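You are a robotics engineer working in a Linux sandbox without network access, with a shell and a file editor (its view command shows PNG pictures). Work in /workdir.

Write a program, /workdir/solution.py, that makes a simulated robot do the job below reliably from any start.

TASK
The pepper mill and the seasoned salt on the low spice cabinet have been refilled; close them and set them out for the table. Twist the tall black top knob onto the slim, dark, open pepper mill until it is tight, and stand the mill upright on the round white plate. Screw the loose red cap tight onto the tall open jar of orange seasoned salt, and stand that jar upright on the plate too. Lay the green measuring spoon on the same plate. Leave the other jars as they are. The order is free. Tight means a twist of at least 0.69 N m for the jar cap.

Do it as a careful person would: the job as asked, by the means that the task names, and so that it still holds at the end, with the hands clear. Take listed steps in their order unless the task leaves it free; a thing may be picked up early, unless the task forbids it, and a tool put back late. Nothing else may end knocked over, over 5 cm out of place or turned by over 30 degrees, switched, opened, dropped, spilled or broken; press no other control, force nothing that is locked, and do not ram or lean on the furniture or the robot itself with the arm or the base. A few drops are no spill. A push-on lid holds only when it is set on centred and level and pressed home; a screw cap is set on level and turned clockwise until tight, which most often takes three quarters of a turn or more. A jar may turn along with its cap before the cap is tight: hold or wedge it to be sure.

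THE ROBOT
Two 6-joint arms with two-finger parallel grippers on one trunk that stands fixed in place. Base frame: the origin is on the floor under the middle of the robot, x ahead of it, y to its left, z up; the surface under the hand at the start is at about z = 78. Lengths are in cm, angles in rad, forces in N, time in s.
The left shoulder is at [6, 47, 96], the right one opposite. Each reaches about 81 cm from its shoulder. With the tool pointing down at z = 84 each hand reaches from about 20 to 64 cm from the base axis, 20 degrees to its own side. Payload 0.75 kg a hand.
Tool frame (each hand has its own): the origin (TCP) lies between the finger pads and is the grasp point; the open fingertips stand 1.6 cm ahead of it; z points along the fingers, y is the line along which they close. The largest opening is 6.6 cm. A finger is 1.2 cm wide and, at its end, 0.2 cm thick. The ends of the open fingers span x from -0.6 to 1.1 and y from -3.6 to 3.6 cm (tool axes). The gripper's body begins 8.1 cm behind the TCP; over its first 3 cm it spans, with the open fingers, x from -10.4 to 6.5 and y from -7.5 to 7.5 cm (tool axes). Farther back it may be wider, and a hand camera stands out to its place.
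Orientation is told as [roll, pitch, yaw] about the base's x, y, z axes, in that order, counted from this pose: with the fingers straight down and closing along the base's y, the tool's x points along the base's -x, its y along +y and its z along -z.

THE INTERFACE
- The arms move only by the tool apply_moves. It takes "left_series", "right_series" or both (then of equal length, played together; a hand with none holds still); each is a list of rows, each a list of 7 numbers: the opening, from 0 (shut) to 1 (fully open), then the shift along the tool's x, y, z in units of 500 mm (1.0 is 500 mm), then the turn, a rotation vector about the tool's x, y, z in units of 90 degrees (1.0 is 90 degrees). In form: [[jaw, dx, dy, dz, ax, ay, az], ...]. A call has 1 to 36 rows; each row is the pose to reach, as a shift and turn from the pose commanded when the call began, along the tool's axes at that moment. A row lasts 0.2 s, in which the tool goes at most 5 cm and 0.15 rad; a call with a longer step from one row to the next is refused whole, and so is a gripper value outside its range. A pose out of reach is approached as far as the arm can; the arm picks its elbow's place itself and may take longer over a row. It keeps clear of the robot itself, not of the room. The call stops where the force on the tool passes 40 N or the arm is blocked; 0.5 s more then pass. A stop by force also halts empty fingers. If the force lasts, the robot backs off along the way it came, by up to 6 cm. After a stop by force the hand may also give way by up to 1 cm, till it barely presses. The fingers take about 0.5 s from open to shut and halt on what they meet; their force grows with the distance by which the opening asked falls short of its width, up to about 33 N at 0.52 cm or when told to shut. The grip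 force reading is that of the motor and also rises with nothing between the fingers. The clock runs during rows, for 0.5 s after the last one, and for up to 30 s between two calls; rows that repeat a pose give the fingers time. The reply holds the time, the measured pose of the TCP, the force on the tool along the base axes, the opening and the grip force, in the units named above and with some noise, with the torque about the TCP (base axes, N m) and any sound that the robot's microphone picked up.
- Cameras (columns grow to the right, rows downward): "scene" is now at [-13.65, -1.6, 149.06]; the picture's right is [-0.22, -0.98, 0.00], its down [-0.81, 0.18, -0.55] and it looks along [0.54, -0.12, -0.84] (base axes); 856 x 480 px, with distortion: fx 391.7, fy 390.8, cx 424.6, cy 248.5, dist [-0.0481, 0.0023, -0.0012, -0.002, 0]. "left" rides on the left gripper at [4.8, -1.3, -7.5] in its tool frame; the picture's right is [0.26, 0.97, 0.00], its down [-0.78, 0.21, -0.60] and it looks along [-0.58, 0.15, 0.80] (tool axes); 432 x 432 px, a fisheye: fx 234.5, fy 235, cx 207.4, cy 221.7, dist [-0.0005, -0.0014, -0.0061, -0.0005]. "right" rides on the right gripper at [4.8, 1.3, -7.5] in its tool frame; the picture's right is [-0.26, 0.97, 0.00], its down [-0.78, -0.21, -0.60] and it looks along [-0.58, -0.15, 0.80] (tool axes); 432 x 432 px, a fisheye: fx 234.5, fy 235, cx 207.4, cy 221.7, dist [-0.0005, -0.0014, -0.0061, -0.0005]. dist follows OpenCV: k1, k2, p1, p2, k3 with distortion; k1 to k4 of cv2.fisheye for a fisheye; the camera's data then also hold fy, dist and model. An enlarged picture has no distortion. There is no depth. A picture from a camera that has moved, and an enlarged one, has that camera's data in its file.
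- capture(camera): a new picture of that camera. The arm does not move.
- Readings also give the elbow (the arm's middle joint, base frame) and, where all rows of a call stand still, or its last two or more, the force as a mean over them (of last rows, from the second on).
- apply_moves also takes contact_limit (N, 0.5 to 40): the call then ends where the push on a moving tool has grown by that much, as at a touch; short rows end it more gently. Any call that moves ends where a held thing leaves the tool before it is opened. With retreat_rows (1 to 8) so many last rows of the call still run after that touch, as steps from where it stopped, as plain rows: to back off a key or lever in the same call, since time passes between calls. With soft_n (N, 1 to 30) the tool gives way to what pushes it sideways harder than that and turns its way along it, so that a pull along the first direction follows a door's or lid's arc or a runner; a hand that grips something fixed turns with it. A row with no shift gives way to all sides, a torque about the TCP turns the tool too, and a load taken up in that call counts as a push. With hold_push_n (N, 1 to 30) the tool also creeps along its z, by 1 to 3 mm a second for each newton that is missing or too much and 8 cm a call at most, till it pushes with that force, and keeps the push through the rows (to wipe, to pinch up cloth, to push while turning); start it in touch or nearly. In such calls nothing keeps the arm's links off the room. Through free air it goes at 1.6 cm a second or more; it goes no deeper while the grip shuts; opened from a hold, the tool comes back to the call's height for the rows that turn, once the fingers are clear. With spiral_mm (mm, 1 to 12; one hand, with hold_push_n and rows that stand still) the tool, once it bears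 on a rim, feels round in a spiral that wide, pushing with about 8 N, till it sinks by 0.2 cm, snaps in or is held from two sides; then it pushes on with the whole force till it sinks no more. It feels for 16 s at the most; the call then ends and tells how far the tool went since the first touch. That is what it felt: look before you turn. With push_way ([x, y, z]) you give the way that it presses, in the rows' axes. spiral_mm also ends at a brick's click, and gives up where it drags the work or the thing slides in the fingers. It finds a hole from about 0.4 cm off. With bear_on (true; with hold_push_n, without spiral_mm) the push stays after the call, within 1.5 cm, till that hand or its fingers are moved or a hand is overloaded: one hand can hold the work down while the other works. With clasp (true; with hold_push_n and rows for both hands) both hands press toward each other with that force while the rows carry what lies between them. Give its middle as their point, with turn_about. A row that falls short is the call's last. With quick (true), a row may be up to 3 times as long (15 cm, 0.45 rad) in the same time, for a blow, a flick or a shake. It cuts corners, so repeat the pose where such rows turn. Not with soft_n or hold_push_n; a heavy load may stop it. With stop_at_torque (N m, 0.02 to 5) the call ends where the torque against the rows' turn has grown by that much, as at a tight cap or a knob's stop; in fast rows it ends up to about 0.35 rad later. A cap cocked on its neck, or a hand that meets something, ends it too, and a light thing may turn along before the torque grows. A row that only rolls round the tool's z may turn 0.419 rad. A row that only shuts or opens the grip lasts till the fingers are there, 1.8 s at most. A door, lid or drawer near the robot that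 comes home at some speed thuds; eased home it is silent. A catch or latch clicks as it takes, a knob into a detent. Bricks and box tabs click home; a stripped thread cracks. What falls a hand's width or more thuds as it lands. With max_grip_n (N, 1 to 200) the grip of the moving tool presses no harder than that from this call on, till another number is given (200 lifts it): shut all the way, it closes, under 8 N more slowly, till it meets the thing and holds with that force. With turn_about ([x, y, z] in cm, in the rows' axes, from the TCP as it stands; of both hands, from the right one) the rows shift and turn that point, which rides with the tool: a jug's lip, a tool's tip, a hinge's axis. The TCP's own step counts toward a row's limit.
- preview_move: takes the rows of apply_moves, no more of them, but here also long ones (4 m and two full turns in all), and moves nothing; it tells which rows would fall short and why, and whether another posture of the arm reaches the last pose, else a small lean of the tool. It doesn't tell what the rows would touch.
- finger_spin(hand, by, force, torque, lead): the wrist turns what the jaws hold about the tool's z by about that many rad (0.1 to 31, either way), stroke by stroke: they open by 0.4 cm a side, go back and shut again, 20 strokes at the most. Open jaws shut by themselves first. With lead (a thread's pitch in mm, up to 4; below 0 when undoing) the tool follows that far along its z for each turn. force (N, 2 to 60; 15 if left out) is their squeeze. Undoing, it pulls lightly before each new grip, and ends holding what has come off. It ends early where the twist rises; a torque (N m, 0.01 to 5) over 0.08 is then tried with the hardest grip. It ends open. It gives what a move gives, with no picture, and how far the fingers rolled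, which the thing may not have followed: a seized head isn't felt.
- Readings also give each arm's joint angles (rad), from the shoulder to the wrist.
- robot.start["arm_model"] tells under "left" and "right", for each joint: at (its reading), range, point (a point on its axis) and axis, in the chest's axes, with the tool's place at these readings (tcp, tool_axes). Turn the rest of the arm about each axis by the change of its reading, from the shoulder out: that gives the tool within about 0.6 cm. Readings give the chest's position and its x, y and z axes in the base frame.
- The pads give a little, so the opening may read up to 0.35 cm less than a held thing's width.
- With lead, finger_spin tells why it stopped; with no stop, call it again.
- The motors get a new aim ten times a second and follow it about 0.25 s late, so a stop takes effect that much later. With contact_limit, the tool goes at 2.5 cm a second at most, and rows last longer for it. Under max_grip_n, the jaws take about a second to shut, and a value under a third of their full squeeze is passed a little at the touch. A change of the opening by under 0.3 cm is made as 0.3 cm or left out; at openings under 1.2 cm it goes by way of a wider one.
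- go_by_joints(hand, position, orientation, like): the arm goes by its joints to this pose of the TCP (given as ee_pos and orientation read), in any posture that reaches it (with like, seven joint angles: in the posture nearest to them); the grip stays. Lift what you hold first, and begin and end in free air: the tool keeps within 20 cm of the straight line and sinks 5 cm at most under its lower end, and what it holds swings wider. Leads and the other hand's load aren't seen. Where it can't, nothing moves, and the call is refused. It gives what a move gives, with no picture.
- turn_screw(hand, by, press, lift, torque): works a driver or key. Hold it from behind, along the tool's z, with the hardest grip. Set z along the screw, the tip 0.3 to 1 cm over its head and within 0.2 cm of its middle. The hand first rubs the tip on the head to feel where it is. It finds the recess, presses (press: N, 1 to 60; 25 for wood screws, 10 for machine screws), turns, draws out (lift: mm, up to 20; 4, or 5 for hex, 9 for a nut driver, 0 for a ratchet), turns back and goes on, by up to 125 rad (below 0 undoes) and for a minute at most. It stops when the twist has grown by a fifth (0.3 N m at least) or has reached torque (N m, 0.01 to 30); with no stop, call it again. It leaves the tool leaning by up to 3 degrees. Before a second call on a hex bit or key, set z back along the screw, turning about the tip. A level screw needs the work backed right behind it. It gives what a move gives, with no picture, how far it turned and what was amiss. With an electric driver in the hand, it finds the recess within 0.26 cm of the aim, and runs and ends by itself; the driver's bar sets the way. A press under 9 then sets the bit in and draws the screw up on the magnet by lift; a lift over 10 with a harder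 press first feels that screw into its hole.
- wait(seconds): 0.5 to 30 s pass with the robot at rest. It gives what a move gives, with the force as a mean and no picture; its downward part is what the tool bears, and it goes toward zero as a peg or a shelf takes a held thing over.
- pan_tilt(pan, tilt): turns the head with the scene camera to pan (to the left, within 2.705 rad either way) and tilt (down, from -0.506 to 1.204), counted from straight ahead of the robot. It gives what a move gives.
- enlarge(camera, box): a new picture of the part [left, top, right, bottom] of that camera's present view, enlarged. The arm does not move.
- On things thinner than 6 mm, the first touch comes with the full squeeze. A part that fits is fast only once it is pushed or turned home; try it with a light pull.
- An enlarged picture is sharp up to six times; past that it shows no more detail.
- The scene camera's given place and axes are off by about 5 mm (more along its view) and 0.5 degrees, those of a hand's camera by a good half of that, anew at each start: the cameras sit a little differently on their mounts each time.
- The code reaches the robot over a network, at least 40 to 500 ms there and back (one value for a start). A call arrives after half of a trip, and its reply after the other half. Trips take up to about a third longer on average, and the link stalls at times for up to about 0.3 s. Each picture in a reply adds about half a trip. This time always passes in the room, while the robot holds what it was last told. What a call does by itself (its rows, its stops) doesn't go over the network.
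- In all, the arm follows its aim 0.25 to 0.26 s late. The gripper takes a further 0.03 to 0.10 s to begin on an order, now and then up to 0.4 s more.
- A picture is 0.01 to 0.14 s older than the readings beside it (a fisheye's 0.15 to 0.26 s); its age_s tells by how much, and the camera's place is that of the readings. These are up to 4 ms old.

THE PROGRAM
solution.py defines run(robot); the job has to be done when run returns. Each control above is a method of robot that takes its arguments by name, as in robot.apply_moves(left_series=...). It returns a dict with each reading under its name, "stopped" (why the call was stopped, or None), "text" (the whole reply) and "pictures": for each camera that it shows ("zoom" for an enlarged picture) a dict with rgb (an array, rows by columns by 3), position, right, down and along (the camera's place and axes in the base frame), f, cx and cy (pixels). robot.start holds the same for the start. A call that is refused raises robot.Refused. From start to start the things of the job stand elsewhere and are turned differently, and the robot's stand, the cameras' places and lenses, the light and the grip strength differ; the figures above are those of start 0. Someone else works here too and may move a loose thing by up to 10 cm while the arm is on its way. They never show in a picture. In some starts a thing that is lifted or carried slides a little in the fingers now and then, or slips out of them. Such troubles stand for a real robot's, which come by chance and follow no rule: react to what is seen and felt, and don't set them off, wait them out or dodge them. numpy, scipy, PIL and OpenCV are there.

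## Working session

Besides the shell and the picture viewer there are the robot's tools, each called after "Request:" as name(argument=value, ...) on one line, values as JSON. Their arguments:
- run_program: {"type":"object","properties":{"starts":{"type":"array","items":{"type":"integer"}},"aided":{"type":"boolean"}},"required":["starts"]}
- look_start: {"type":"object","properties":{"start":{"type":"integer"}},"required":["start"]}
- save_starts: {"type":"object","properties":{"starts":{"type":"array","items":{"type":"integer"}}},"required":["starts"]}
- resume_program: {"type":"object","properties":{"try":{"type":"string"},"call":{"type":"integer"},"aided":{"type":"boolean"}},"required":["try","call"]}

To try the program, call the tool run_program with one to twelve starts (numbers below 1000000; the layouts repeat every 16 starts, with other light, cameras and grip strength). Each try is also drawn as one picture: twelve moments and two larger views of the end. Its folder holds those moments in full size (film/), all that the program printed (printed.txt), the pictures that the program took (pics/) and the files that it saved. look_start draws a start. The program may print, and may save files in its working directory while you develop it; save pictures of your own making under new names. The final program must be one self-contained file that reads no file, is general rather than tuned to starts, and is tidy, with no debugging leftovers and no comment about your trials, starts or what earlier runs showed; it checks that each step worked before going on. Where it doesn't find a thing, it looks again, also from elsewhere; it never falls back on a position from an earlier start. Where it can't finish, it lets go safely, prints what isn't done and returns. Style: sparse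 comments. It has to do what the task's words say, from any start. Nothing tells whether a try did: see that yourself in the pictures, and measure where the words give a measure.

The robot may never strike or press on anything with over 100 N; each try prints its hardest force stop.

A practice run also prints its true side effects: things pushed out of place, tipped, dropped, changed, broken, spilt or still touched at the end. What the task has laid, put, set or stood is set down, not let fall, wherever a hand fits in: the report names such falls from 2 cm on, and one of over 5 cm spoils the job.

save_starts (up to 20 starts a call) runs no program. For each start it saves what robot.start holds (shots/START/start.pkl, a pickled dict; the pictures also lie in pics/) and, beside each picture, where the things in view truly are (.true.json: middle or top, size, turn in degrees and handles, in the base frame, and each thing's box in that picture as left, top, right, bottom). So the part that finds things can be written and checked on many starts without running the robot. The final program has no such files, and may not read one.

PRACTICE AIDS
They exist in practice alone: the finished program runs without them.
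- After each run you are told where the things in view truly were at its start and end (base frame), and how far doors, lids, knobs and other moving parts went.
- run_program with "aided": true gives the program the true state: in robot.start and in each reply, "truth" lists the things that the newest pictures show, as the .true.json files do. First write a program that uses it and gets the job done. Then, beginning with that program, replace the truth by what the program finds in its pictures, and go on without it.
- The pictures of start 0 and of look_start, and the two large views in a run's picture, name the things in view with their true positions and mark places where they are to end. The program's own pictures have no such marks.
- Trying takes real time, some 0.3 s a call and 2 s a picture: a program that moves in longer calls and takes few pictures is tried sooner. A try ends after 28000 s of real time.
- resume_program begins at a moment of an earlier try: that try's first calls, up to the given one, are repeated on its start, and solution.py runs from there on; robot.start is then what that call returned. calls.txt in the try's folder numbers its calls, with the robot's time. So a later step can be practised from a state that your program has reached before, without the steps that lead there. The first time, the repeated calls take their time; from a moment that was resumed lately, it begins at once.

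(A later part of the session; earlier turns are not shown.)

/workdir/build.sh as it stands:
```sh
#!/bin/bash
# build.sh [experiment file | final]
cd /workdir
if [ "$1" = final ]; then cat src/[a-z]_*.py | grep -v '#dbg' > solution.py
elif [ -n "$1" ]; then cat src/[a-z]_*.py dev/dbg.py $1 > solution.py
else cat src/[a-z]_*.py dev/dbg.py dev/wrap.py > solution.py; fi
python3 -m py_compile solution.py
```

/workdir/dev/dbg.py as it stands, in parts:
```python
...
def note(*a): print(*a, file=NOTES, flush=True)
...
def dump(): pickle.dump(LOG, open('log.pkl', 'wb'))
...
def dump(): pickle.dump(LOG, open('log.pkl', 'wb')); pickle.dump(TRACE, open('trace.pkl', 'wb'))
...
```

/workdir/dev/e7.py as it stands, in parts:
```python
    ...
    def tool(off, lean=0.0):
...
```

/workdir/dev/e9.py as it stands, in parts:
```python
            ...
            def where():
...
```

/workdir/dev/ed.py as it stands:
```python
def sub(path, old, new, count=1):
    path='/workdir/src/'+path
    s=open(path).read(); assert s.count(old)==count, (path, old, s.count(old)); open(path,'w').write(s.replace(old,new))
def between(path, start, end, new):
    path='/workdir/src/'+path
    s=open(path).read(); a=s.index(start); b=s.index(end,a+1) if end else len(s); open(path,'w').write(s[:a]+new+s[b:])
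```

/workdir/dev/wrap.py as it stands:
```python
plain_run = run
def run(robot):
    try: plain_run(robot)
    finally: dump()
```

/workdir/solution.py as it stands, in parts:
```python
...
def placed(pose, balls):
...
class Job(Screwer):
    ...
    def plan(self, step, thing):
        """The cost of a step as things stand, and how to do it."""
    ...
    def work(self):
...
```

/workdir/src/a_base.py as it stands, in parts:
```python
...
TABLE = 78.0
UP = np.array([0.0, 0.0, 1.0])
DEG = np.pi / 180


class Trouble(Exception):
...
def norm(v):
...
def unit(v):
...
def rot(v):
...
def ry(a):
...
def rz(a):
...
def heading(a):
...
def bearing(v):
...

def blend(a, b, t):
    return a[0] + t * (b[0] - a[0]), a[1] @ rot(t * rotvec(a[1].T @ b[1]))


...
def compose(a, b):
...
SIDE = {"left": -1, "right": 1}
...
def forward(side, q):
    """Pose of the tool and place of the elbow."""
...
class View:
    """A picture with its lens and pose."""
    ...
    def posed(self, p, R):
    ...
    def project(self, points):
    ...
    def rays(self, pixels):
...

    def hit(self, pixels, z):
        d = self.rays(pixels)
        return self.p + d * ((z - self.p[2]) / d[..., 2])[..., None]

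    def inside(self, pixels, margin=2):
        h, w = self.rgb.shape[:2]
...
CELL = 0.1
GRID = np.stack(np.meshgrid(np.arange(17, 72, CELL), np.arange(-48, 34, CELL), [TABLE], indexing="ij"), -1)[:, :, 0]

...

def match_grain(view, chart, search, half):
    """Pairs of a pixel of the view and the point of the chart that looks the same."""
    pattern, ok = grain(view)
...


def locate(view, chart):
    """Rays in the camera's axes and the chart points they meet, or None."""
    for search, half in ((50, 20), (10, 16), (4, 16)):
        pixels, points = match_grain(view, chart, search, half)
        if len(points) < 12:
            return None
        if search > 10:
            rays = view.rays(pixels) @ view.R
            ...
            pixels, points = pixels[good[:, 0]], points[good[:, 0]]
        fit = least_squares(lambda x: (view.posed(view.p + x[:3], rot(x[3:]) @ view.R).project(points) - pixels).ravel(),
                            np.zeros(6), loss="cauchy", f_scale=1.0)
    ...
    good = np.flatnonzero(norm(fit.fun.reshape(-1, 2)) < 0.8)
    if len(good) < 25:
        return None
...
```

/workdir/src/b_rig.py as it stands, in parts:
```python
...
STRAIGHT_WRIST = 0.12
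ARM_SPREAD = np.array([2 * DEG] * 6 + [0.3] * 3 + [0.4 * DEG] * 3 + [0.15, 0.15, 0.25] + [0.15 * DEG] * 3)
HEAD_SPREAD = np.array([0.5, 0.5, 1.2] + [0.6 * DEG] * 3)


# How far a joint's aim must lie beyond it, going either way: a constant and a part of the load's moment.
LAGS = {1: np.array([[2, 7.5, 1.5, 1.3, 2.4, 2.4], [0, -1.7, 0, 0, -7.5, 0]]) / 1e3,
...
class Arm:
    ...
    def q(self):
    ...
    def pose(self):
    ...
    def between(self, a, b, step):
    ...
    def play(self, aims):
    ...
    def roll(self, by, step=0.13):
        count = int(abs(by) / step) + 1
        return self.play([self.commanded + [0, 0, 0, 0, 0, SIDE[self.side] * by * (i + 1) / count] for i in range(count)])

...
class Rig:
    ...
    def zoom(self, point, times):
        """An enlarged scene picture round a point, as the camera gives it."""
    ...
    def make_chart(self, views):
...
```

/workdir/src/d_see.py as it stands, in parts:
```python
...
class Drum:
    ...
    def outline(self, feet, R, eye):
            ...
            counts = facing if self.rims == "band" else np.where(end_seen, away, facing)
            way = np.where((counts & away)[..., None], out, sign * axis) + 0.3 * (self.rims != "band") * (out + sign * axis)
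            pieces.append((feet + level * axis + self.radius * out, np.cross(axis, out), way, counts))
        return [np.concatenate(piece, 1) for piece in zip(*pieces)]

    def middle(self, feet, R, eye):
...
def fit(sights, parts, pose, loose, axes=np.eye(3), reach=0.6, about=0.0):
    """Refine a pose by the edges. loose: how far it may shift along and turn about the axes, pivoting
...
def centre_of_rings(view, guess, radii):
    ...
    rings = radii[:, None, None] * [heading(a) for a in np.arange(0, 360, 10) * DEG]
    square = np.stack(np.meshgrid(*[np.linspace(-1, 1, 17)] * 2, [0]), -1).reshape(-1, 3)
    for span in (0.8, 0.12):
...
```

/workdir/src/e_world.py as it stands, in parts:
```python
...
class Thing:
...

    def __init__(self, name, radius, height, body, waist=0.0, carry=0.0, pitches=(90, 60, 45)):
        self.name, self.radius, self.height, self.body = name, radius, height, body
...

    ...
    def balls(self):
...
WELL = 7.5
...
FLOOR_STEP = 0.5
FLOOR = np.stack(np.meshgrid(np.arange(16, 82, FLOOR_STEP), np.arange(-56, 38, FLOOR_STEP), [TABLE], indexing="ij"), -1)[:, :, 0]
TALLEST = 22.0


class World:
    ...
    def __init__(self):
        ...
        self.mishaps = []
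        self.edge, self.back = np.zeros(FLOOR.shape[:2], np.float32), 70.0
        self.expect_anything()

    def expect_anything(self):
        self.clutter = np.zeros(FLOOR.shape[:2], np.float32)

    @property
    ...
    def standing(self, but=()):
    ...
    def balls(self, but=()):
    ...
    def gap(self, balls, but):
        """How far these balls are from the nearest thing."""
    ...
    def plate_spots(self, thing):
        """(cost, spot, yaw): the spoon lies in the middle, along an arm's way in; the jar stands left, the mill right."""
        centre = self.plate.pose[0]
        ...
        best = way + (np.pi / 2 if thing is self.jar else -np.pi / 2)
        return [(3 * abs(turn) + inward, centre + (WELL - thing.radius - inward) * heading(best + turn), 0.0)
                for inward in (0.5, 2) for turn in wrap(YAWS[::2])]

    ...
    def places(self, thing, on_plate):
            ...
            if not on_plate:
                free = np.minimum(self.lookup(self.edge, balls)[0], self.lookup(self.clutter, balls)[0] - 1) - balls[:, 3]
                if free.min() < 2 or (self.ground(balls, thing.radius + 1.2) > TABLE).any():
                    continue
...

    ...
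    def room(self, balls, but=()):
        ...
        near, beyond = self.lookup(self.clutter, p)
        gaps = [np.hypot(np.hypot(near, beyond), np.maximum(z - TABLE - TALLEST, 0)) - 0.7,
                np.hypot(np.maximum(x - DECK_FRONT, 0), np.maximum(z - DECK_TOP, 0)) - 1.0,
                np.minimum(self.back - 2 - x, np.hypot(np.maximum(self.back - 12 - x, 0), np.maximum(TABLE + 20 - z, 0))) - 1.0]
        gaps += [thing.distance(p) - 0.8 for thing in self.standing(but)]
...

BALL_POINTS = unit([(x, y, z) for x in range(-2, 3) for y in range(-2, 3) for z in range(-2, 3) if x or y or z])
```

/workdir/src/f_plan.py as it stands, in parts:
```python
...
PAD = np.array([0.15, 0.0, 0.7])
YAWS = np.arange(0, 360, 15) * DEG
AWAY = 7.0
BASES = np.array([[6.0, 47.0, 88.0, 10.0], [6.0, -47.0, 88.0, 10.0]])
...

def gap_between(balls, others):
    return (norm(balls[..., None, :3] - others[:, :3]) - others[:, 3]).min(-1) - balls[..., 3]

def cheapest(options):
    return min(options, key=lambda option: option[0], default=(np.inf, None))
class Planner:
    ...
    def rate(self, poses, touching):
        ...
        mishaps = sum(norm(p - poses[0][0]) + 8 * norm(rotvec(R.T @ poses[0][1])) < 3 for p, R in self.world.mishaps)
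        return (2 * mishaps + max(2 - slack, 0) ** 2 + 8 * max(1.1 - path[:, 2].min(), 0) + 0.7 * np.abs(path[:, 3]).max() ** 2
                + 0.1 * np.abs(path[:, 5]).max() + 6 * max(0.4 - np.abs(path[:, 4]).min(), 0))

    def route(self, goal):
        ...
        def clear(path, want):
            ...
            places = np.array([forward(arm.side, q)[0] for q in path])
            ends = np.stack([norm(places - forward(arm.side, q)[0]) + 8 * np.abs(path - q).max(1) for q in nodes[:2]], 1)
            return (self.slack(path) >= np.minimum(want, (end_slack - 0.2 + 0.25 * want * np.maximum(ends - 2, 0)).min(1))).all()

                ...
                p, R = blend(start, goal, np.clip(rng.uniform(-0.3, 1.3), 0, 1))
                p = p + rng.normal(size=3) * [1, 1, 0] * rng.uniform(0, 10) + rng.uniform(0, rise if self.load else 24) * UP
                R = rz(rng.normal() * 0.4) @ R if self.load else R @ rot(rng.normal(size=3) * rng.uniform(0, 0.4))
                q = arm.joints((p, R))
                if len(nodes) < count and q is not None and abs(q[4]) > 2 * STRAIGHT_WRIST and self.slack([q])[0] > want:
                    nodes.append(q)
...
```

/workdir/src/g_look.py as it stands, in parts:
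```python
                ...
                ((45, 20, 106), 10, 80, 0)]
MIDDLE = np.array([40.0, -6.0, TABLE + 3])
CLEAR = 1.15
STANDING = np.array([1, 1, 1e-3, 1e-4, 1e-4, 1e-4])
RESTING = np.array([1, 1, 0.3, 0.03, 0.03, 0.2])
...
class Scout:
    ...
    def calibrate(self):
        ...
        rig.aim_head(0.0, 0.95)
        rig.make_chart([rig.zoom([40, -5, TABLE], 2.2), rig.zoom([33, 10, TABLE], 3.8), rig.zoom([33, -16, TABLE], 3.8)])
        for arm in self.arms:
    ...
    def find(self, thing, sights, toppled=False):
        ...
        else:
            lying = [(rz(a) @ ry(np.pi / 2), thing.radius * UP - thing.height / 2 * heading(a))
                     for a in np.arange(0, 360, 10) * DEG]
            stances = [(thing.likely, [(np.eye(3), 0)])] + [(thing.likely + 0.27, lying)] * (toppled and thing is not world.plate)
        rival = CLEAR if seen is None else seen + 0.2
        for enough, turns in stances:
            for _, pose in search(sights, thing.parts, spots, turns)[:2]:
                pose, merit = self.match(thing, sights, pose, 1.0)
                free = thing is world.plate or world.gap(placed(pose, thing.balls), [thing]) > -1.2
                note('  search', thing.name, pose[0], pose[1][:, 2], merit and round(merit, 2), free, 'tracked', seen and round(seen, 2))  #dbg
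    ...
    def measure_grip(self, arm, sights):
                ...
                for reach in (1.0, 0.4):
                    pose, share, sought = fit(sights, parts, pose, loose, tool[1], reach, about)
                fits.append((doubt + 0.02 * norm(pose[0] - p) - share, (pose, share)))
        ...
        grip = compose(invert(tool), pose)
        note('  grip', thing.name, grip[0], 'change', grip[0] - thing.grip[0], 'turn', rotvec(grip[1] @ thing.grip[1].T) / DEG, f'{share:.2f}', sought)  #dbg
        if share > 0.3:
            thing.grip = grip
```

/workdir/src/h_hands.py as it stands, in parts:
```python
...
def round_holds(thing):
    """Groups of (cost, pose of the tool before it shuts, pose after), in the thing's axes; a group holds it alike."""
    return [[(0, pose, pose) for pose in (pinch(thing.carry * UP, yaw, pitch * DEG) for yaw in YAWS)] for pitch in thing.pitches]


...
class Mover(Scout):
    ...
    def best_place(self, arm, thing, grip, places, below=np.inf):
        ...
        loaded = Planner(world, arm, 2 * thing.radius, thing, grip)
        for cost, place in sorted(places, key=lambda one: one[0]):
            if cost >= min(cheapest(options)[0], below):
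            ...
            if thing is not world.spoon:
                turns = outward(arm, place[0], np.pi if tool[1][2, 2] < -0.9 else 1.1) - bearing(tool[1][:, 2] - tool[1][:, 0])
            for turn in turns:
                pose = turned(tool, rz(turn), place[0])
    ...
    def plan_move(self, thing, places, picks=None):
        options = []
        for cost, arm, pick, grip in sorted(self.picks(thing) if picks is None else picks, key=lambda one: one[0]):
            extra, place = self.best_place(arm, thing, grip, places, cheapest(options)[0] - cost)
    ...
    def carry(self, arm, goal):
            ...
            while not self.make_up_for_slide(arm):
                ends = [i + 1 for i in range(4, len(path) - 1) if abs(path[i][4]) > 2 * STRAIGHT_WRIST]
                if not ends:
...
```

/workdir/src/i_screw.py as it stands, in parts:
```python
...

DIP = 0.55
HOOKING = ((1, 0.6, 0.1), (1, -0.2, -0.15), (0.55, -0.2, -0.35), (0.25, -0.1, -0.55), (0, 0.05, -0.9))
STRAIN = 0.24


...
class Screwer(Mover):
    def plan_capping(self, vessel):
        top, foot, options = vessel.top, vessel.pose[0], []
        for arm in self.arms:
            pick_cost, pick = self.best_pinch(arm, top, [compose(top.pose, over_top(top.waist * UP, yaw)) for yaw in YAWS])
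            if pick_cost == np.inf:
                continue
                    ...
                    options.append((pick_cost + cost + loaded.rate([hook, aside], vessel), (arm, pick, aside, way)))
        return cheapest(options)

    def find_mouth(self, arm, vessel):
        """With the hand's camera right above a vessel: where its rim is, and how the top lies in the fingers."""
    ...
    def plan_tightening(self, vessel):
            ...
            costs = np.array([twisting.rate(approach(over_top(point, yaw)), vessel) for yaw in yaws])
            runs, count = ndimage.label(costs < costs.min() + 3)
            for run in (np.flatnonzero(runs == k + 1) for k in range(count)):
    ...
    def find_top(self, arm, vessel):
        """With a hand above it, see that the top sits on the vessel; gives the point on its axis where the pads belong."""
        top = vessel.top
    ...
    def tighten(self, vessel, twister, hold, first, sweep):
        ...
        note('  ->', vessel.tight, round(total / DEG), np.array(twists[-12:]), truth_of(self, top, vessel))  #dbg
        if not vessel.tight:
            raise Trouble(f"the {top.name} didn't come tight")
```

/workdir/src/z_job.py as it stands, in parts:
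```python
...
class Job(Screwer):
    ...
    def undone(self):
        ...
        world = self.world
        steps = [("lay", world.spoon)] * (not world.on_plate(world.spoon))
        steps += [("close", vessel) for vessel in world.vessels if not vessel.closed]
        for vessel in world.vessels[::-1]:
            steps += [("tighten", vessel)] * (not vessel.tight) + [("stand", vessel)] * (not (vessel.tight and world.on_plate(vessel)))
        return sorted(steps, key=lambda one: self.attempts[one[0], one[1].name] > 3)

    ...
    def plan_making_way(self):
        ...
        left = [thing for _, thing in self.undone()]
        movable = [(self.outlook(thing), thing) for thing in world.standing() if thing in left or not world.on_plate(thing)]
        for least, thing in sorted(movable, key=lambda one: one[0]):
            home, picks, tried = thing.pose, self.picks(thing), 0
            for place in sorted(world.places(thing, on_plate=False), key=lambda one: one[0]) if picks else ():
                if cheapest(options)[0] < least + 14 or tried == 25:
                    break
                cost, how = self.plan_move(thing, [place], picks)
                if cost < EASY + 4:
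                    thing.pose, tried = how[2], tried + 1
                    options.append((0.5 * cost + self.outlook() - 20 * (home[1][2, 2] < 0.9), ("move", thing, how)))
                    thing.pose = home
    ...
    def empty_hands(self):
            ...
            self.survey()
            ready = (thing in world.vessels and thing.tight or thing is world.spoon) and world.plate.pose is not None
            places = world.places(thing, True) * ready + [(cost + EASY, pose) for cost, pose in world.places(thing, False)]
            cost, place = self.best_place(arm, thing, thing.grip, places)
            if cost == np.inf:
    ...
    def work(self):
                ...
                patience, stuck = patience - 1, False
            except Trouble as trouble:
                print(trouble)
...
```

```bash
cd /workdir && cat > /tmp/tidy.py <<'EOF'
exec(open('dev/ed.py').read())
# base
sub('a_base.py','DEG = np.pi / 180\n','DEG = np.pi / 180\nYAWS = np.arange(0, 360, 15) * DEG\n')
sub('f_plan.py','YAWS = np.arange(0, 360, 15) * DEG\n','')
sub('a_base.py','''def blend(a, b, t):''','''def mesh(xs, ys, z):
    return np.stack(np.meshgrid(xs, ys, [z], indexing="ij"), -1)[:, :, 0]


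def blend(a, b, t):''')
sub('a_base.py','''GRID = np.stack(np.meshgrid(np.arange(17, 72, CELL), np.arange(-48, 34, CELL), [TABLE], indexing="ij"), -1)[:, :, 0]''',
 '''GRID = mesh(np.arange(17, 72, CELL), np.arange(-48, 34, CELL), TABLE)''')
sub('a_base.py','''    """Rays in the camera's axes and the chart points they meet, or None."""
    for search, half in''','''    """Rays in the camera's axes and the chart points they meet, or None."""
    def moved(x):
        return view.posed(view.p + x[:3], rot(x[3:]) @ view.R)

    for span, half in''')
sub('a_base.py','match_grain(view, chart, search, half)\n        if len','match_grain(view, chart, span, half)\n        if len')
sub('a_base.py','if search > 10:','if span > 10:')
between('a_base.py','        fit = least_squares(','    if len(good) < 25:','''        best = least_squares(lambda x: (moved(x).project(points) - pixels).ravel(), np.zeros(6), loss="cauchy")
        view = moved(best.x)
    good = np.flatnonzero(norm(best.fun.reshape(-1, 2)) < 0.8)
''')
s=open('src/a_base.py').read(); a=s.index('def match_grain'); b=s.index('def locate'); s=s[:a]+s[a:b].replace('search','span')+s[b:]; open('src/a_base.py','w').write(s)
# rig
sub('b_rig.py','''HEAD_SPREAD = np.array([0.5, 0.5, 1.2] + [0.6 * DEG] * 3)


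''','''HEAD_SPREAD = np.array([0.5, 0.5, 1.2] + [0.6 * DEG] * 3)

''')
sub('b_rig.py','''ARM_SPREAD = np''','''
# The likely errors of an arm: joint zeros, camera place and turn, shoulder place, sag; and of the head's camera.
ARM_SPREAD = np''')
sub('b_rig.py','''        count = int(abs(by) / step) + 1
        return self.play([self.commanded + [0, 0, 0, 0, 0, SIDE[self.side] * by * (i + 1) / count] for i in range(count)])''',
'''        angles = np.linspace(0, SIDE[self.side] * by, int(abs(by) / step) + 2)[1:]
        return self.play([self.commanded + [0, 0, 0, 0, 0, angle] for angle in angles])''')
# see
sub('d_see.py','''            way = np.where((counts & away)[..., None], out, sign * axis) + 0.3 * (self.rims != "band") * (out + sign * axis)
''','''            way = np.where((counts & away)[..., None], out, sign * axis)
            if self.rims != "band":
                way = way + 0.3 * (out + sign * axis)
''')
sub('d_see.py','''    square = np.stack(np.meshgrid(*[np.linspace(-1, 1, 17)] * 2, [0]), -1).reshape(-1, 3)''','''    square = mesh(np.linspace(-1, 1, 17), np.linspace(-1, 1, 17), 0).reshape(-1, 3)''')
# world
sub('e_world.py','''FLOOR = np.stack(np.meshgrid(np.arange(16, 82, FLOOR_STEP), np.arange(-56, 38, FLOOR_STEP), [TABLE], indexing="ij"), -1)[:, :, 0]
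TALLEST = 22.0
''','''FLOOR = mesh(np.arange(16, 82, FLOOR_STEP), np.arange(-56, 38, FLOOR_STEP), TABLE)
TALLEST = 22.0
BALL_POINTS = unit([point for point in itertools.product(range(-2, 3), repeat=3) if any(point)])
''')
sub('e_world.py','''


BALL_POINTS = unit([(x, y, z) for x in range(-2, 3) for y in range(-2, 3) for z in range(-2, 3) if x or y or z])''','')
sub('e_world.py','''"""(cost, spot, yaw): the spoon lies in the middle, along an arm's way in; the jar stands left, the mill right."""''',
 '''"""(cost, spot, yaw): the spoon in the middle along an arm's way in, the jar left of it, the mill right."""''')
sub('e_world.py','''                free = np.minimum(self.lookup(self.edge, balls)[0], self.lookup(self.clutter, balls)[0] - 1) - balls[:, 3]
                if free.min() < 2 or''','''                free = np.minimum(self.lookup(self.edge, balls)[0], self.lookup(self.clutter, balls)[0] - 1)
                if (free - balls[:, 3]).min() < 2 or''')
sub('e_world.py','''        gaps = [np.hypot(np.hypot(near''','''        racks = np.hypot(np.maximum(self.back - 12 - x, 0), np.maximum(TABLE + 20 - z, 0))
        gaps = [np.hypot(np.hypot(near''')
sub('e_world.py','''np.minimum(self.back - 2 - x, np.hypot(np.maximum(self.back - 12 - x, 0), np.maximum(TABLE + 20 - z, 0))) - 1.0]''','''np.minimum(self.back - 2 - x, racks) - 1.0]''')
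sub('e_world.py','''        self.edge, self.back = np.zeros(FLOOR.shape[:2], np.float32), 70.0
        self.expect_anything()

    def expect_anything(self):
        self.clutter = np.zeros(FLOOR.shape[:2], np.float32)
''','''        # Distances from the top's edge and from other clutter: until they are mapped, no place counts as free.
        self.edge, self.clutter = np.zeros((2, *FLOOR.shape[:2]), np.float32)
        self.back = 70.0
''')
sub('e_world.py','pitches=(90, 60, 45)):','pitches=(90, 60, 45, 37)):')
# plan
sub('f_plan.py','''        return (2 * mishaps + max(2 - slack, 0) ** 2 + 8 * max(1.1 - path[:, 2].min(), 0) + 0.7 * np.abs(path[:, 3]).max() ** 2
                + 0.1 * np.abs(path[:, 5]).max() + 6 * max(0.4 - np.abs(path[:, 4]).min(), 0))''',
'''        straight = 8 * max(1.1 - path[:, 2].min(), 0) + 6 * max(0.4 - np.abs(path[:, 4]).min(), 0)
        twisted = 0.7 * np.abs(path[:, 3]).max() ** 2 + 0.1 * np.abs(path[:, 5]).max()
        return 2 * mishaps + max(2 - slack, 0) ** 2 + straight + twisted''')
sub('f_plan.py','''            ends = np.stack([norm(places - forward(arm.side, q)[0]) + 8 * np.abs(path - q).max(1) for q in nodes[:2]], 1)
            return (self.slack(path) >= np.minimum(want, (end_slack - 0.2 + 0.25 * want * np.maximum(ends - 2, 0)).min(1))).all()''',
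'''            from_ends = [norm(places - forward(arm.side, q)[0]) + 8 * np.abs(path - q).max(1) for q in nodes[:2]]
            needed = end_slack - 0.2 + 0.25 * want * np.maximum(np.transpose(from_ends) - 2, 0)
            return (self.slack(path) >= np.minimum(want, needed.min(1))).all()''')
sub('f_plan.py','''                p = p + rng.normal(size=3) * [1, 1, 0] * rng.uniform(0, 10) + rng.uniform(0, rise if self.load else 24) * UP
''','''                p = p + rng.normal(size=3) * [1, 1, 0] * rng.uniform(0, 10)
                p = p + rng.uniform(0, rise if self.load else 24) * UP
''')
sub('f_plan.py','''                if len(nodes) < count and q is not None and abs(q[4]) > 2 * STRAIGHT_WRIST and self.slack([q])[0] > want:''',
'''                if len(nodes) < count and q is not None and well_bent(q) and self.slack([q])[0] > want:''')
sub('f_plan.py','''def gap_between(''','''def well_bent(q):
    return abs(q[4]) > 2 * STRAIGHT_WRIST


def gap_between(''')
sub('h_hands.py','if abs(path[i][4]) > 2 * STRAIGHT_WRIST]','if well_bent(path[i])]')
# look
sub('g_look.py','''        rig.make_chart([rig.zoom([40, -5, TABLE], 2.2), rig.zoom([33, 10, TABLE], 3.8), rig.zoom([33, -16, TABLE], 3.8)])''',
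'''        rig.make_chart([rig.zoom([x, y, TABLE], times) for x, y, times in CHART_ZOOMS])''')
sub('g_look.py','''MIDDLE = np''','''CHART_ZOOMS = [(40, -5, 2.2), (33, 10, 3.8), (33, -16, 3.8)]
MIDDLE = np''')
sub('g_look.py','''CLEAR = 1.15
STANDING''','''CLEAR = 1.15  # the merit of a match that leaves no doubt

# How far a fit may shift and turn a thing.
STANDING''')
sub('g_look.py','''            lying = [(rz(a) @ ry(np.pi / 2), thing.radius * UP - thing.height / 2 * heading(a))
                     for a in np.arange(0, 360, 10) * DEG]
            stances = [(thing.likely, [(np.eye(3), 0)])] + [(thing.likely + 0.27, lying)] * (toppled and thing is not world.plate)
''','''            stances = [(thing.likely, [(np.eye(3), 0)])]
            if toppled and thing is not world.plate:
                lying = [(rz(a) @ ry(np.pi / 2), thing.radius * UP - thing.height / 2 * heading(a))
                         for a in np.arange(0, 360, 10) * DEG]
                stances.append((thing.likely + 0.27, lying))
''')
sub('g_look.py','pose, share, sought = fit(sights, parts, pose, loose, tool[1], reach, about)','pose, share, _ = fit(sights, parts, pose, loose, tool[1], reach, about)')
sub('g_look.py',"f'{share:.2f}', sought)  #dbg\n        if share > 0.3","f'{share:.2f}')  #dbg\n        if share > 0.3")
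# hands
sub('h_hands.py','''    """Groups of (cost, pose of the tool before it shuts, pose after), in the thing's axes; a group holds it alike."""
    return [[(0, pose, pose) for pose in (pinch(thing.carry * UP, yaw, pitch * DEG) for yaw in YAWS)] for pitch in thing.pitches]''',
'''    """Groups of (cost, pose of the tool before it shuts, pose after), in the thing's axes; a group holds it alike."""
    groups = [[pinch(thing.carry * UP, yaw, pitch * DEG) for yaw in YAWS] for pitch in thing.pitches]
    return [[(0, pose, pose) for pose in group] for group in groups]''')
sub('h_hands.py','''                turns = outward(arm, place[0], np.pi if tool[1][2, 2] < -0.9 else 1.1) - bearing(tool[1][:, 2] - tool[1][:, 0])
''','''                within = np.pi if tool[1][2, 2] < -0.9 else 1.1
                turns = outward(arm, place[0], within) - bearing(tool[1][:, 2] - tool[1][:, 0])
''')
# screw
sub('i_screw.py','''            pick_cost, pick = self.best_pinch(arm, top, [compose(top.pose, over_top(top.waist * UP, yaw)) for yaw in YAWS])
''','''            pick_cost, pick = self.best_pinch(arm, top, picks)
''')
sub('i_screw.py','''        top, foot, options = vessel.top, vessel.pose[0], []
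        for arm in self.arms:''','''        top, foot, options = vessel.top, vessel.pose[0], []
        picks = [compose(top.pose, over_top(top.waist * UP, yaw)) for yaw in YAWS]
        for arm in self.arms:''')
sub('i_screw.py','''"""With a hand above it, see that the top sits on the vessel; gives the point on its axis where the pads belong."""''',
'''"""With a hand above it, see that the top sits on the vessel; gives the point where the pads belong."""''')
sub('i_screw.py','''DIP = 0.55
HOOKING''','''DIP = 0.55  # how far the rim of a slanted top hangs down
HOOKING''')
sub('i_screw.py','(0, 0.05, -0.9))\nSTRAIN = 0.24\n','(0, 0.05, -0.9))  # slant, out, up\nSTRAIN = 0.24  # N m\n')
# job
sub('z_job.py','''            steps += [("tighten", vessel)] * (not vessel.tight) + [("stand", vessel)] * (not (vessel.tight and world.on_plate(vessel)))
''','''            if not vessel.tight:
                steps += [("tighten", vessel), ("stand", vessel)]
            elif not world.on_plate(vessel):
                steps += [("stand", vessel)]
''')
sub('z_job.py','''        steps = [("lay", world.spoon)] * (not world.on_plate(world.spoon))''','''        steps = [] if world.on_plate(world.spoon) else [("lay", world.spoon)]''')
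between('z_job.py','        movable = [(self.outlook','                cost, how = self.plan_move(thing, [place], picks)','''        movable = [thing for thing in world.standing() if thing in left or not world.on_plate(thing)]
        for least, thing in by_cost((self.outlook(thing), thing) for thing in movable):
            home, toppled, picks, tried = thing.pose, not thing.upright, self.picks(thing), 0
            for place in by_cost(world.places(thing, on_plate=False)) if picks else ():
                if cheapest(options)[0] < least + BLOCKED or tried == 25:
                    break
                if norm(place[1][0] - home[0]) < 2.5 and not toppled and thing is not world.spoon:
                    continue
''')
sub('z_job.py','- 20 * (home[1][2, 2] < 0.9), ("move"','- 20 * toppled, ("move"')
sub('z_job.py','home, toppled, picks, tried = thing.pose, not thing.upright, self.picks(thing), 0','home, picks, tried = thing.pose, self.picks(thing), 0\n            toppled = home[1][2, 2] < 0.9')
sub('f_plan.py','''def cheapest(options):''','''def by_cost(options):
    return sorted(options, key=lambda option: option[0])


def cheapest(options):''')
sub('h_hands.py','sorted(places, key=lambda one: one[0])','by_cost(places)')
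sub('h_hands.py','sorted(self.picks(thing) if picks is None else picks, key=lambda one: one[0])','by_cost(self.picks(thing) if picks is None else picks)')
sub('z_job.py','''            ready = (thing in world.vessels and thing.tight or thing is world.spoon) and world.plate.pose is not None
            places = world.places(thing, True) * ready + [(cost + EASY, pose) for cost, pose in world.places(thing, False)]
''','''            places = [(cost + EASY, pose) for cost, pose in world.places(thing, on_plate=False)]
            if (thing is world.spoon or thing in world.vessels and thing.tight) and world.plate.pose is not None:
                places += world.places(thing, on_plate=True)
''')
sub('z_job.py','''            except Trouble as trouble:''','''            except (Trouble, np.linalg.LinAlgError, cv2.error) as trouble:''')
EOF
grep -n expect_anything -r src dev/*.py | head; python3 /tmp/tidy.py && ./build.sh final && awk 'length > 120' solution.py; grep -n 'note(\|keep(\|trace(\|truth\|dbg\|open(' solution.py; wc -l solution.py
```

```text
src/e_world.py:104:        self.expect_anything()
src/e_world.py:106:    def expect_anything(self):
1929 solution.py
```

```bash
cd /workdir && cat > dev/lint.py <<'EOF'
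import ast,builtins,collections,symtable
src=open('solution.py').read(); tree=ast.parse(src)
names=collections.Counter(n.id for n in ast.walk(tree) if isinstance(n,ast.Name) and isinstance(n.ctx,ast.Load))
attrs=collections.Counter(n.attr for n in ast.walk(tree) if isinstance(n,ast.Attribute) and isinstance(n.ctx,ast.Load))
top=set()
for n in tree.body:
    if isinstance(n,(ast.FunctionDef,ast.ClassDef)): top.add(n.name)
    elif isinstance(n,ast.Assign): top|={x.id for t in n.targets for x in ast.walk(t) if isinstance(x,ast.Name)}
    elif isinstance(n,(ast.Import,ast.ImportFrom)): top|={(a.asname or a.name) for a in n.names}
print('unused top',[t for t in top if not names[t]])
for c in [n for n in tree.body if isinstance(n,ast.ClassDef)]:
    for f in c.body:
        if isinstance(f,ast.FunctionDef) and not attrs[f.name] and f.name[:2]!='__': print('unused method',c.name,f.name)
print('unread attrs',{n.attr for n in ast.walk(tree) if isinstance(n,ast.Attribute) and isinstance(n.ctx,ast.Store) and not attrs[n.attr]})
for f in [n for n in ast.walk(tree) if isinstance(n,ast.FunctionDef)]:
    loads={n.id for n in ast.walk(f) if isinstance(n,ast.Name) and isinstance(n.ctx,ast.Load)}
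    stores={n.id for n in ast.walk(f) if isinstance(n,ast.Name) and isinstance(n.ctx,ast.Store)}|{a.arg for a in f.args.args}
    u=stores-loads-{'_','self'}
    if u: print('unused local',f.name,u)
    sh=stores&top
    if sh: print('shadows',f.name,sh)
def walk(t):
    for s in t.get_symbols():
        if s.is_global() and s.is_referenced() and s.get_name() not in top and not hasattr(builtins,s.get_name()): print('undefined',t.get_name(),s.get_name())
    for c in t.get_children(): walk(c)
walk(symtable.symtable(src,'s','exec'))
EOF
python3 dev/lint.py; ./build.sh; for k in 0 1; do (timeout 550 python3 dev/t70.py $k 16 2 > /tmp/t70_$k.txt 2>&1 &) ; done; sleep 100; cat /tmp/t70_[01].txt | cut -c1-260
```

```text
unused top []
unused method View hit
unread attrs set()
unused local outline {'eye'}
unused local middle {'eye'}
shadows plate_spots {'inward'}
shadows plan_tightening {'run'}
undefined top x
undefined top y
undefined top z
undefined top point
0 []: [close salt jar left] [pepper mill right p60 -> [ 32. -14.]] [close pepper mill right] [tighten pepper mill right 300] [tighten salt jar left 300] [spoon right p75 -> [32. -2.]] [spoon right p62 -> [-0. -1.]P] [pepper mill left p15 -> [ 4. -4.]P] [salt j
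2 []: [spoon right p52 -> [-1. -3.]P] [salt jar left p60 -> [ 26. -11.]] [close pepper mill left] [tighten pepper mill right 300] [pepper mill left p15 -> [ 4. -3.]P] [salt jar left p15 -> [32.  1.]] [close salt jar left] [tighten salt jar left 300] [salt jar 
4 []: [spoon right p75 -> [ 0. -1.]P] [close salt jar left] [close pepper mill right] [tighten pepper mill right 300] [pepper mill right p45 -> [ 4. -3.]P] [tighten salt jar left 300] [salt jar right p15 -> [-3.  2.]P] steps 7 2s
6 []: [salt jar left p15 -> [35. 22.]] [close salt jar left] [close pepper mill right] [tighten pepper mill right 300] [tighten salt jar left 300] [spoon right p75 -> [32.  7.]] [spoon left p75 -> [-0. -1.]P] [pepper mill left p60 -> [ 3. -4.]P] [salt jar left
8 []: [spoon right p62 -> [-0. -1.]P]   (slow route carry 5s 12) [close salt jar left] [close pepper mill right] [tighten pepper mill right 300] [pepper mill left p45 -> [ 4. -4.]P] [tighten salt jar left 300] [salt jar right p15 -> [-3.  3.]P] steps 7 8s
10 []: [spoon right p62 -> [-0. -1.]P] [close salt jar left] [close pepper mill right] [tighten pepper mill right 300] [pepper mill right p45 -> [ 4. -4.]P] [tighten salt jar left 300] [salt jar left p60 -> [-3.  3.]P] steps 7 2s
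12 []: [spoon right p75 -> [-0. -1.]P] [close salt jar left] [close pepper mill right] [tighten pepper mill right 300] [pepper mill right p30 -> [ 4. -4.]P] [tighten salt jar left 300] [salt jar right p15 -> [-3.  3.]P] steps 7 2s
1 []: [spoon right p75 -> [-2. -3.]P] [salt jar left p15 -> [32.  4.]] [close salt jar left] [tighten salt jar left 60] [salt jar right p60 -> [-3.  3.]P] [close pepper mill right] [tighten pepper mill right 300] [pepper mill right p60 -> [ 1. -5.]P] steps 8 1
3 []: [close salt jar left] [close pepper mill right] [tighten pepper mill right 300] [tighten salt jar left 300] [spoon right p90 -> [ 32. -29.]] [spoon right p62 -> [-0. -1.]P] [pepper mill right p30 -> [ 3. -4.]P] [salt jar right p15 -> [-3.  3.]P] steps 8 
5 []: [close salt jar left] [close pepper mill right] [tighten pepper mill right 300] [salt jar left p15 -> [35. 16.]] [tighten salt jar left 300] [spoon right p90 -> [ 32. -20.]] [spoon right p62 -> [-0. -1.]P] [pepper mill right p45 -> [ 4. -4.]P] [salt jar 
7 []: [close salt jar left] [close pepper mill right] [tighten salt jar left 60] [spoon right p90 -> [ 32. -23.]] [spoon right p62 -> [-0. -1.]P] [salt jar left p15 -> [-3.  3.]P] [tighten pepper mill right 300] [pepper mill right p15 -> [ 4. -4.]P] steps 8 8s
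9 []: [spoon right p62 -> [-0. -1.]P]   (slow route carry 5s 12) [close pepper mill right] [salt jar left p15 -> [32.  4.]] [close salt jar left] [tighten salt jar left 60] [salt jar right p60 -> [-3.  3.]P] [tighten pepper mill right 300] [pepper mill right p
11 []: [spoon right p62 -> [-0. -1.]P] [close salt jar left] [close pepper mill right] [tighten salt jar left 300] [salt jar right p45 -> [-3.  3.]P] [tighten pepper mill right 300] [pepper mill right p60 -> [ 1. -5.]P] steps 7 3s
13 []: [close salt jar left] [close pepper mill right] [tighten pepper mill right 300] [tighten salt jar left 300] [spoon right p90 -> [ 32. -23.]] [spoon right p52 -> [-0. -1.]P] [pepper mill right p45 -> [ 4. -4.]P] [salt jar left p60 -> [-3.  3.]P] steps 8 
15 []: [spoon right p52 -> [-0. -1.]P] [close salt jar left] [tighten salt jar left 300] [salt jar left p45 -> [-3.  3.]P] [close pepper mill left] [tighten pepper mill left 300] [pepper mill right p15 -> [ 4. -4.]P] steps 7 4s
```

```bash
cd /workdir && cat > /tmp/tidy2.py <<'EOF'
exec(open('dev/ed.py').read())
sub('a_base.py','''    def hit(self, pixels, z):
        d = self.rays(pixels)
        return self.p + d * ((z - self.p[2]) / d[..., 2])[..., None]

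''','')
open('dev/dbg.py','a').write('''
def _hit(self, pixels, z):
    d = self.rays(pixels)
    return self.p + d * ((z - self.p[2]) / d[..., 2])[..., None]
View.hit = _hit
''')
sub('e_world.py','''        return [(3 * abs(turn) + inward, centre + (WELL - thing.radius - inward) * heading(best + turn), 0.0)
                for inward in (0.5, 2)''','''        return [(3 * abs(turn) + inset, centre + (WELL - thing.radius - inset) * heading(best + turn), 0.0)
                for inset in (0.5, 2)''')
between('i_screw.py','            runs, count = ndimage','        return cheapest(options)\n\n    def find_top','''            labels, count = ndimage.label(costs < costs.min() + 3)
            for arc in (np.flatnonzero(labels == k + 1) for k in range(count)):
                if len(arc) > 4:
                    first, last = yaws[arc[[0, -1]]]
                    options.append((cost + costs[arc].mean() / 2 + 8 / len(arc), (twister, hold, first, first - last)))
''')
EOF
python3 /tmp/tidy2.py; ./build.sh final; python3 dev/lint.py; awk 'length > 120' solution.py; grep -c steps /tmp/t70_[01].txt; grep -h '^14' /tmp/t70_0.txt; grep -h TROUBLE /tmp/t70_[01].txt
cat > dev/e11.py <<'EOF'

SCENARIOS = [("close", "top"), ("close", "vessel"), ("tighten", "vessel"), ("stand", "vessel"), ("lay", "vessel"), ("stand", "plate"), ("lay", "plate"), ("close", "vessel")]
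STATE = {}
plain_choose = Job.choose
def choose(self):
    step, thing, how = plain_choose(self)
    want, who = STATE['scenario']
    if step != want or STATE.get('done'): return step, thing, how
    W, rng = self.world, STATE['rng']
    th = {'top': getattr(thing, 'top', None), 'vessel': thing, 'plate': W.plate}[who]
    old = th.pose
    for _ in range(300):
        th.pose = (old[0] + rng.uniform(4, 10) * heading(rng.uniform(0, 7)), old[1])
        if th is not W.plate:
            b = placed(th.pose, th.balls)
            if not (W.gap(b, [th]) > 1.0 and (W.ground(b, th.radius + 1) == TABLE).all() and (np.minimum(W.lookup(W.edge, b)[0], W.lookup(W.clutter, b)[0]) - b[:, 3]).min() > 1.5): continue
        cost, how2 = self.plan(step, thing)
        if cost < 12:
            STATE['done'] = True
            print('false belief', step, thing.name, th.name, np.round(th.pose[0] - old[0], 1)); note('FALSE BELIEF', step, th.name, old[0], th.pose[0])
            return step, thing, how2
    th.pose = old
    return step, thing, how
Job.choose = choose
def run(robot):
    k = int(robot.start['pictures']['scene']['rgb'].astype(int).sum())
    STATE['scenario'] = SCENARIOS[k % len(SCENARIOS)]; STATE['rng'] = np.random.default_rng(k)
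    try: Job(robot).work()
    finally: dump()
EOF
./build.sh dev/e11.py
```

```text
unused top ['run']
unread attrs set()
unused local outline {'eye'}
unused local middle {'eye'}
undefined top x
undefined top y
undefined top z
undefined top point
/tmp/t70_0.txt:8
/tmp/t70_1.txt:8
14 []: [spoon right p52 -> [-0. -1.]P] [close salt jar left] [close pepper mill right] [tighten pepper mill right 300] [pepper mill right p30 -> [ 4. -4.]P] [tighten salt jar left 300] [salt jar left p60 -> [-3.  3.]P] steps 7 3s
```

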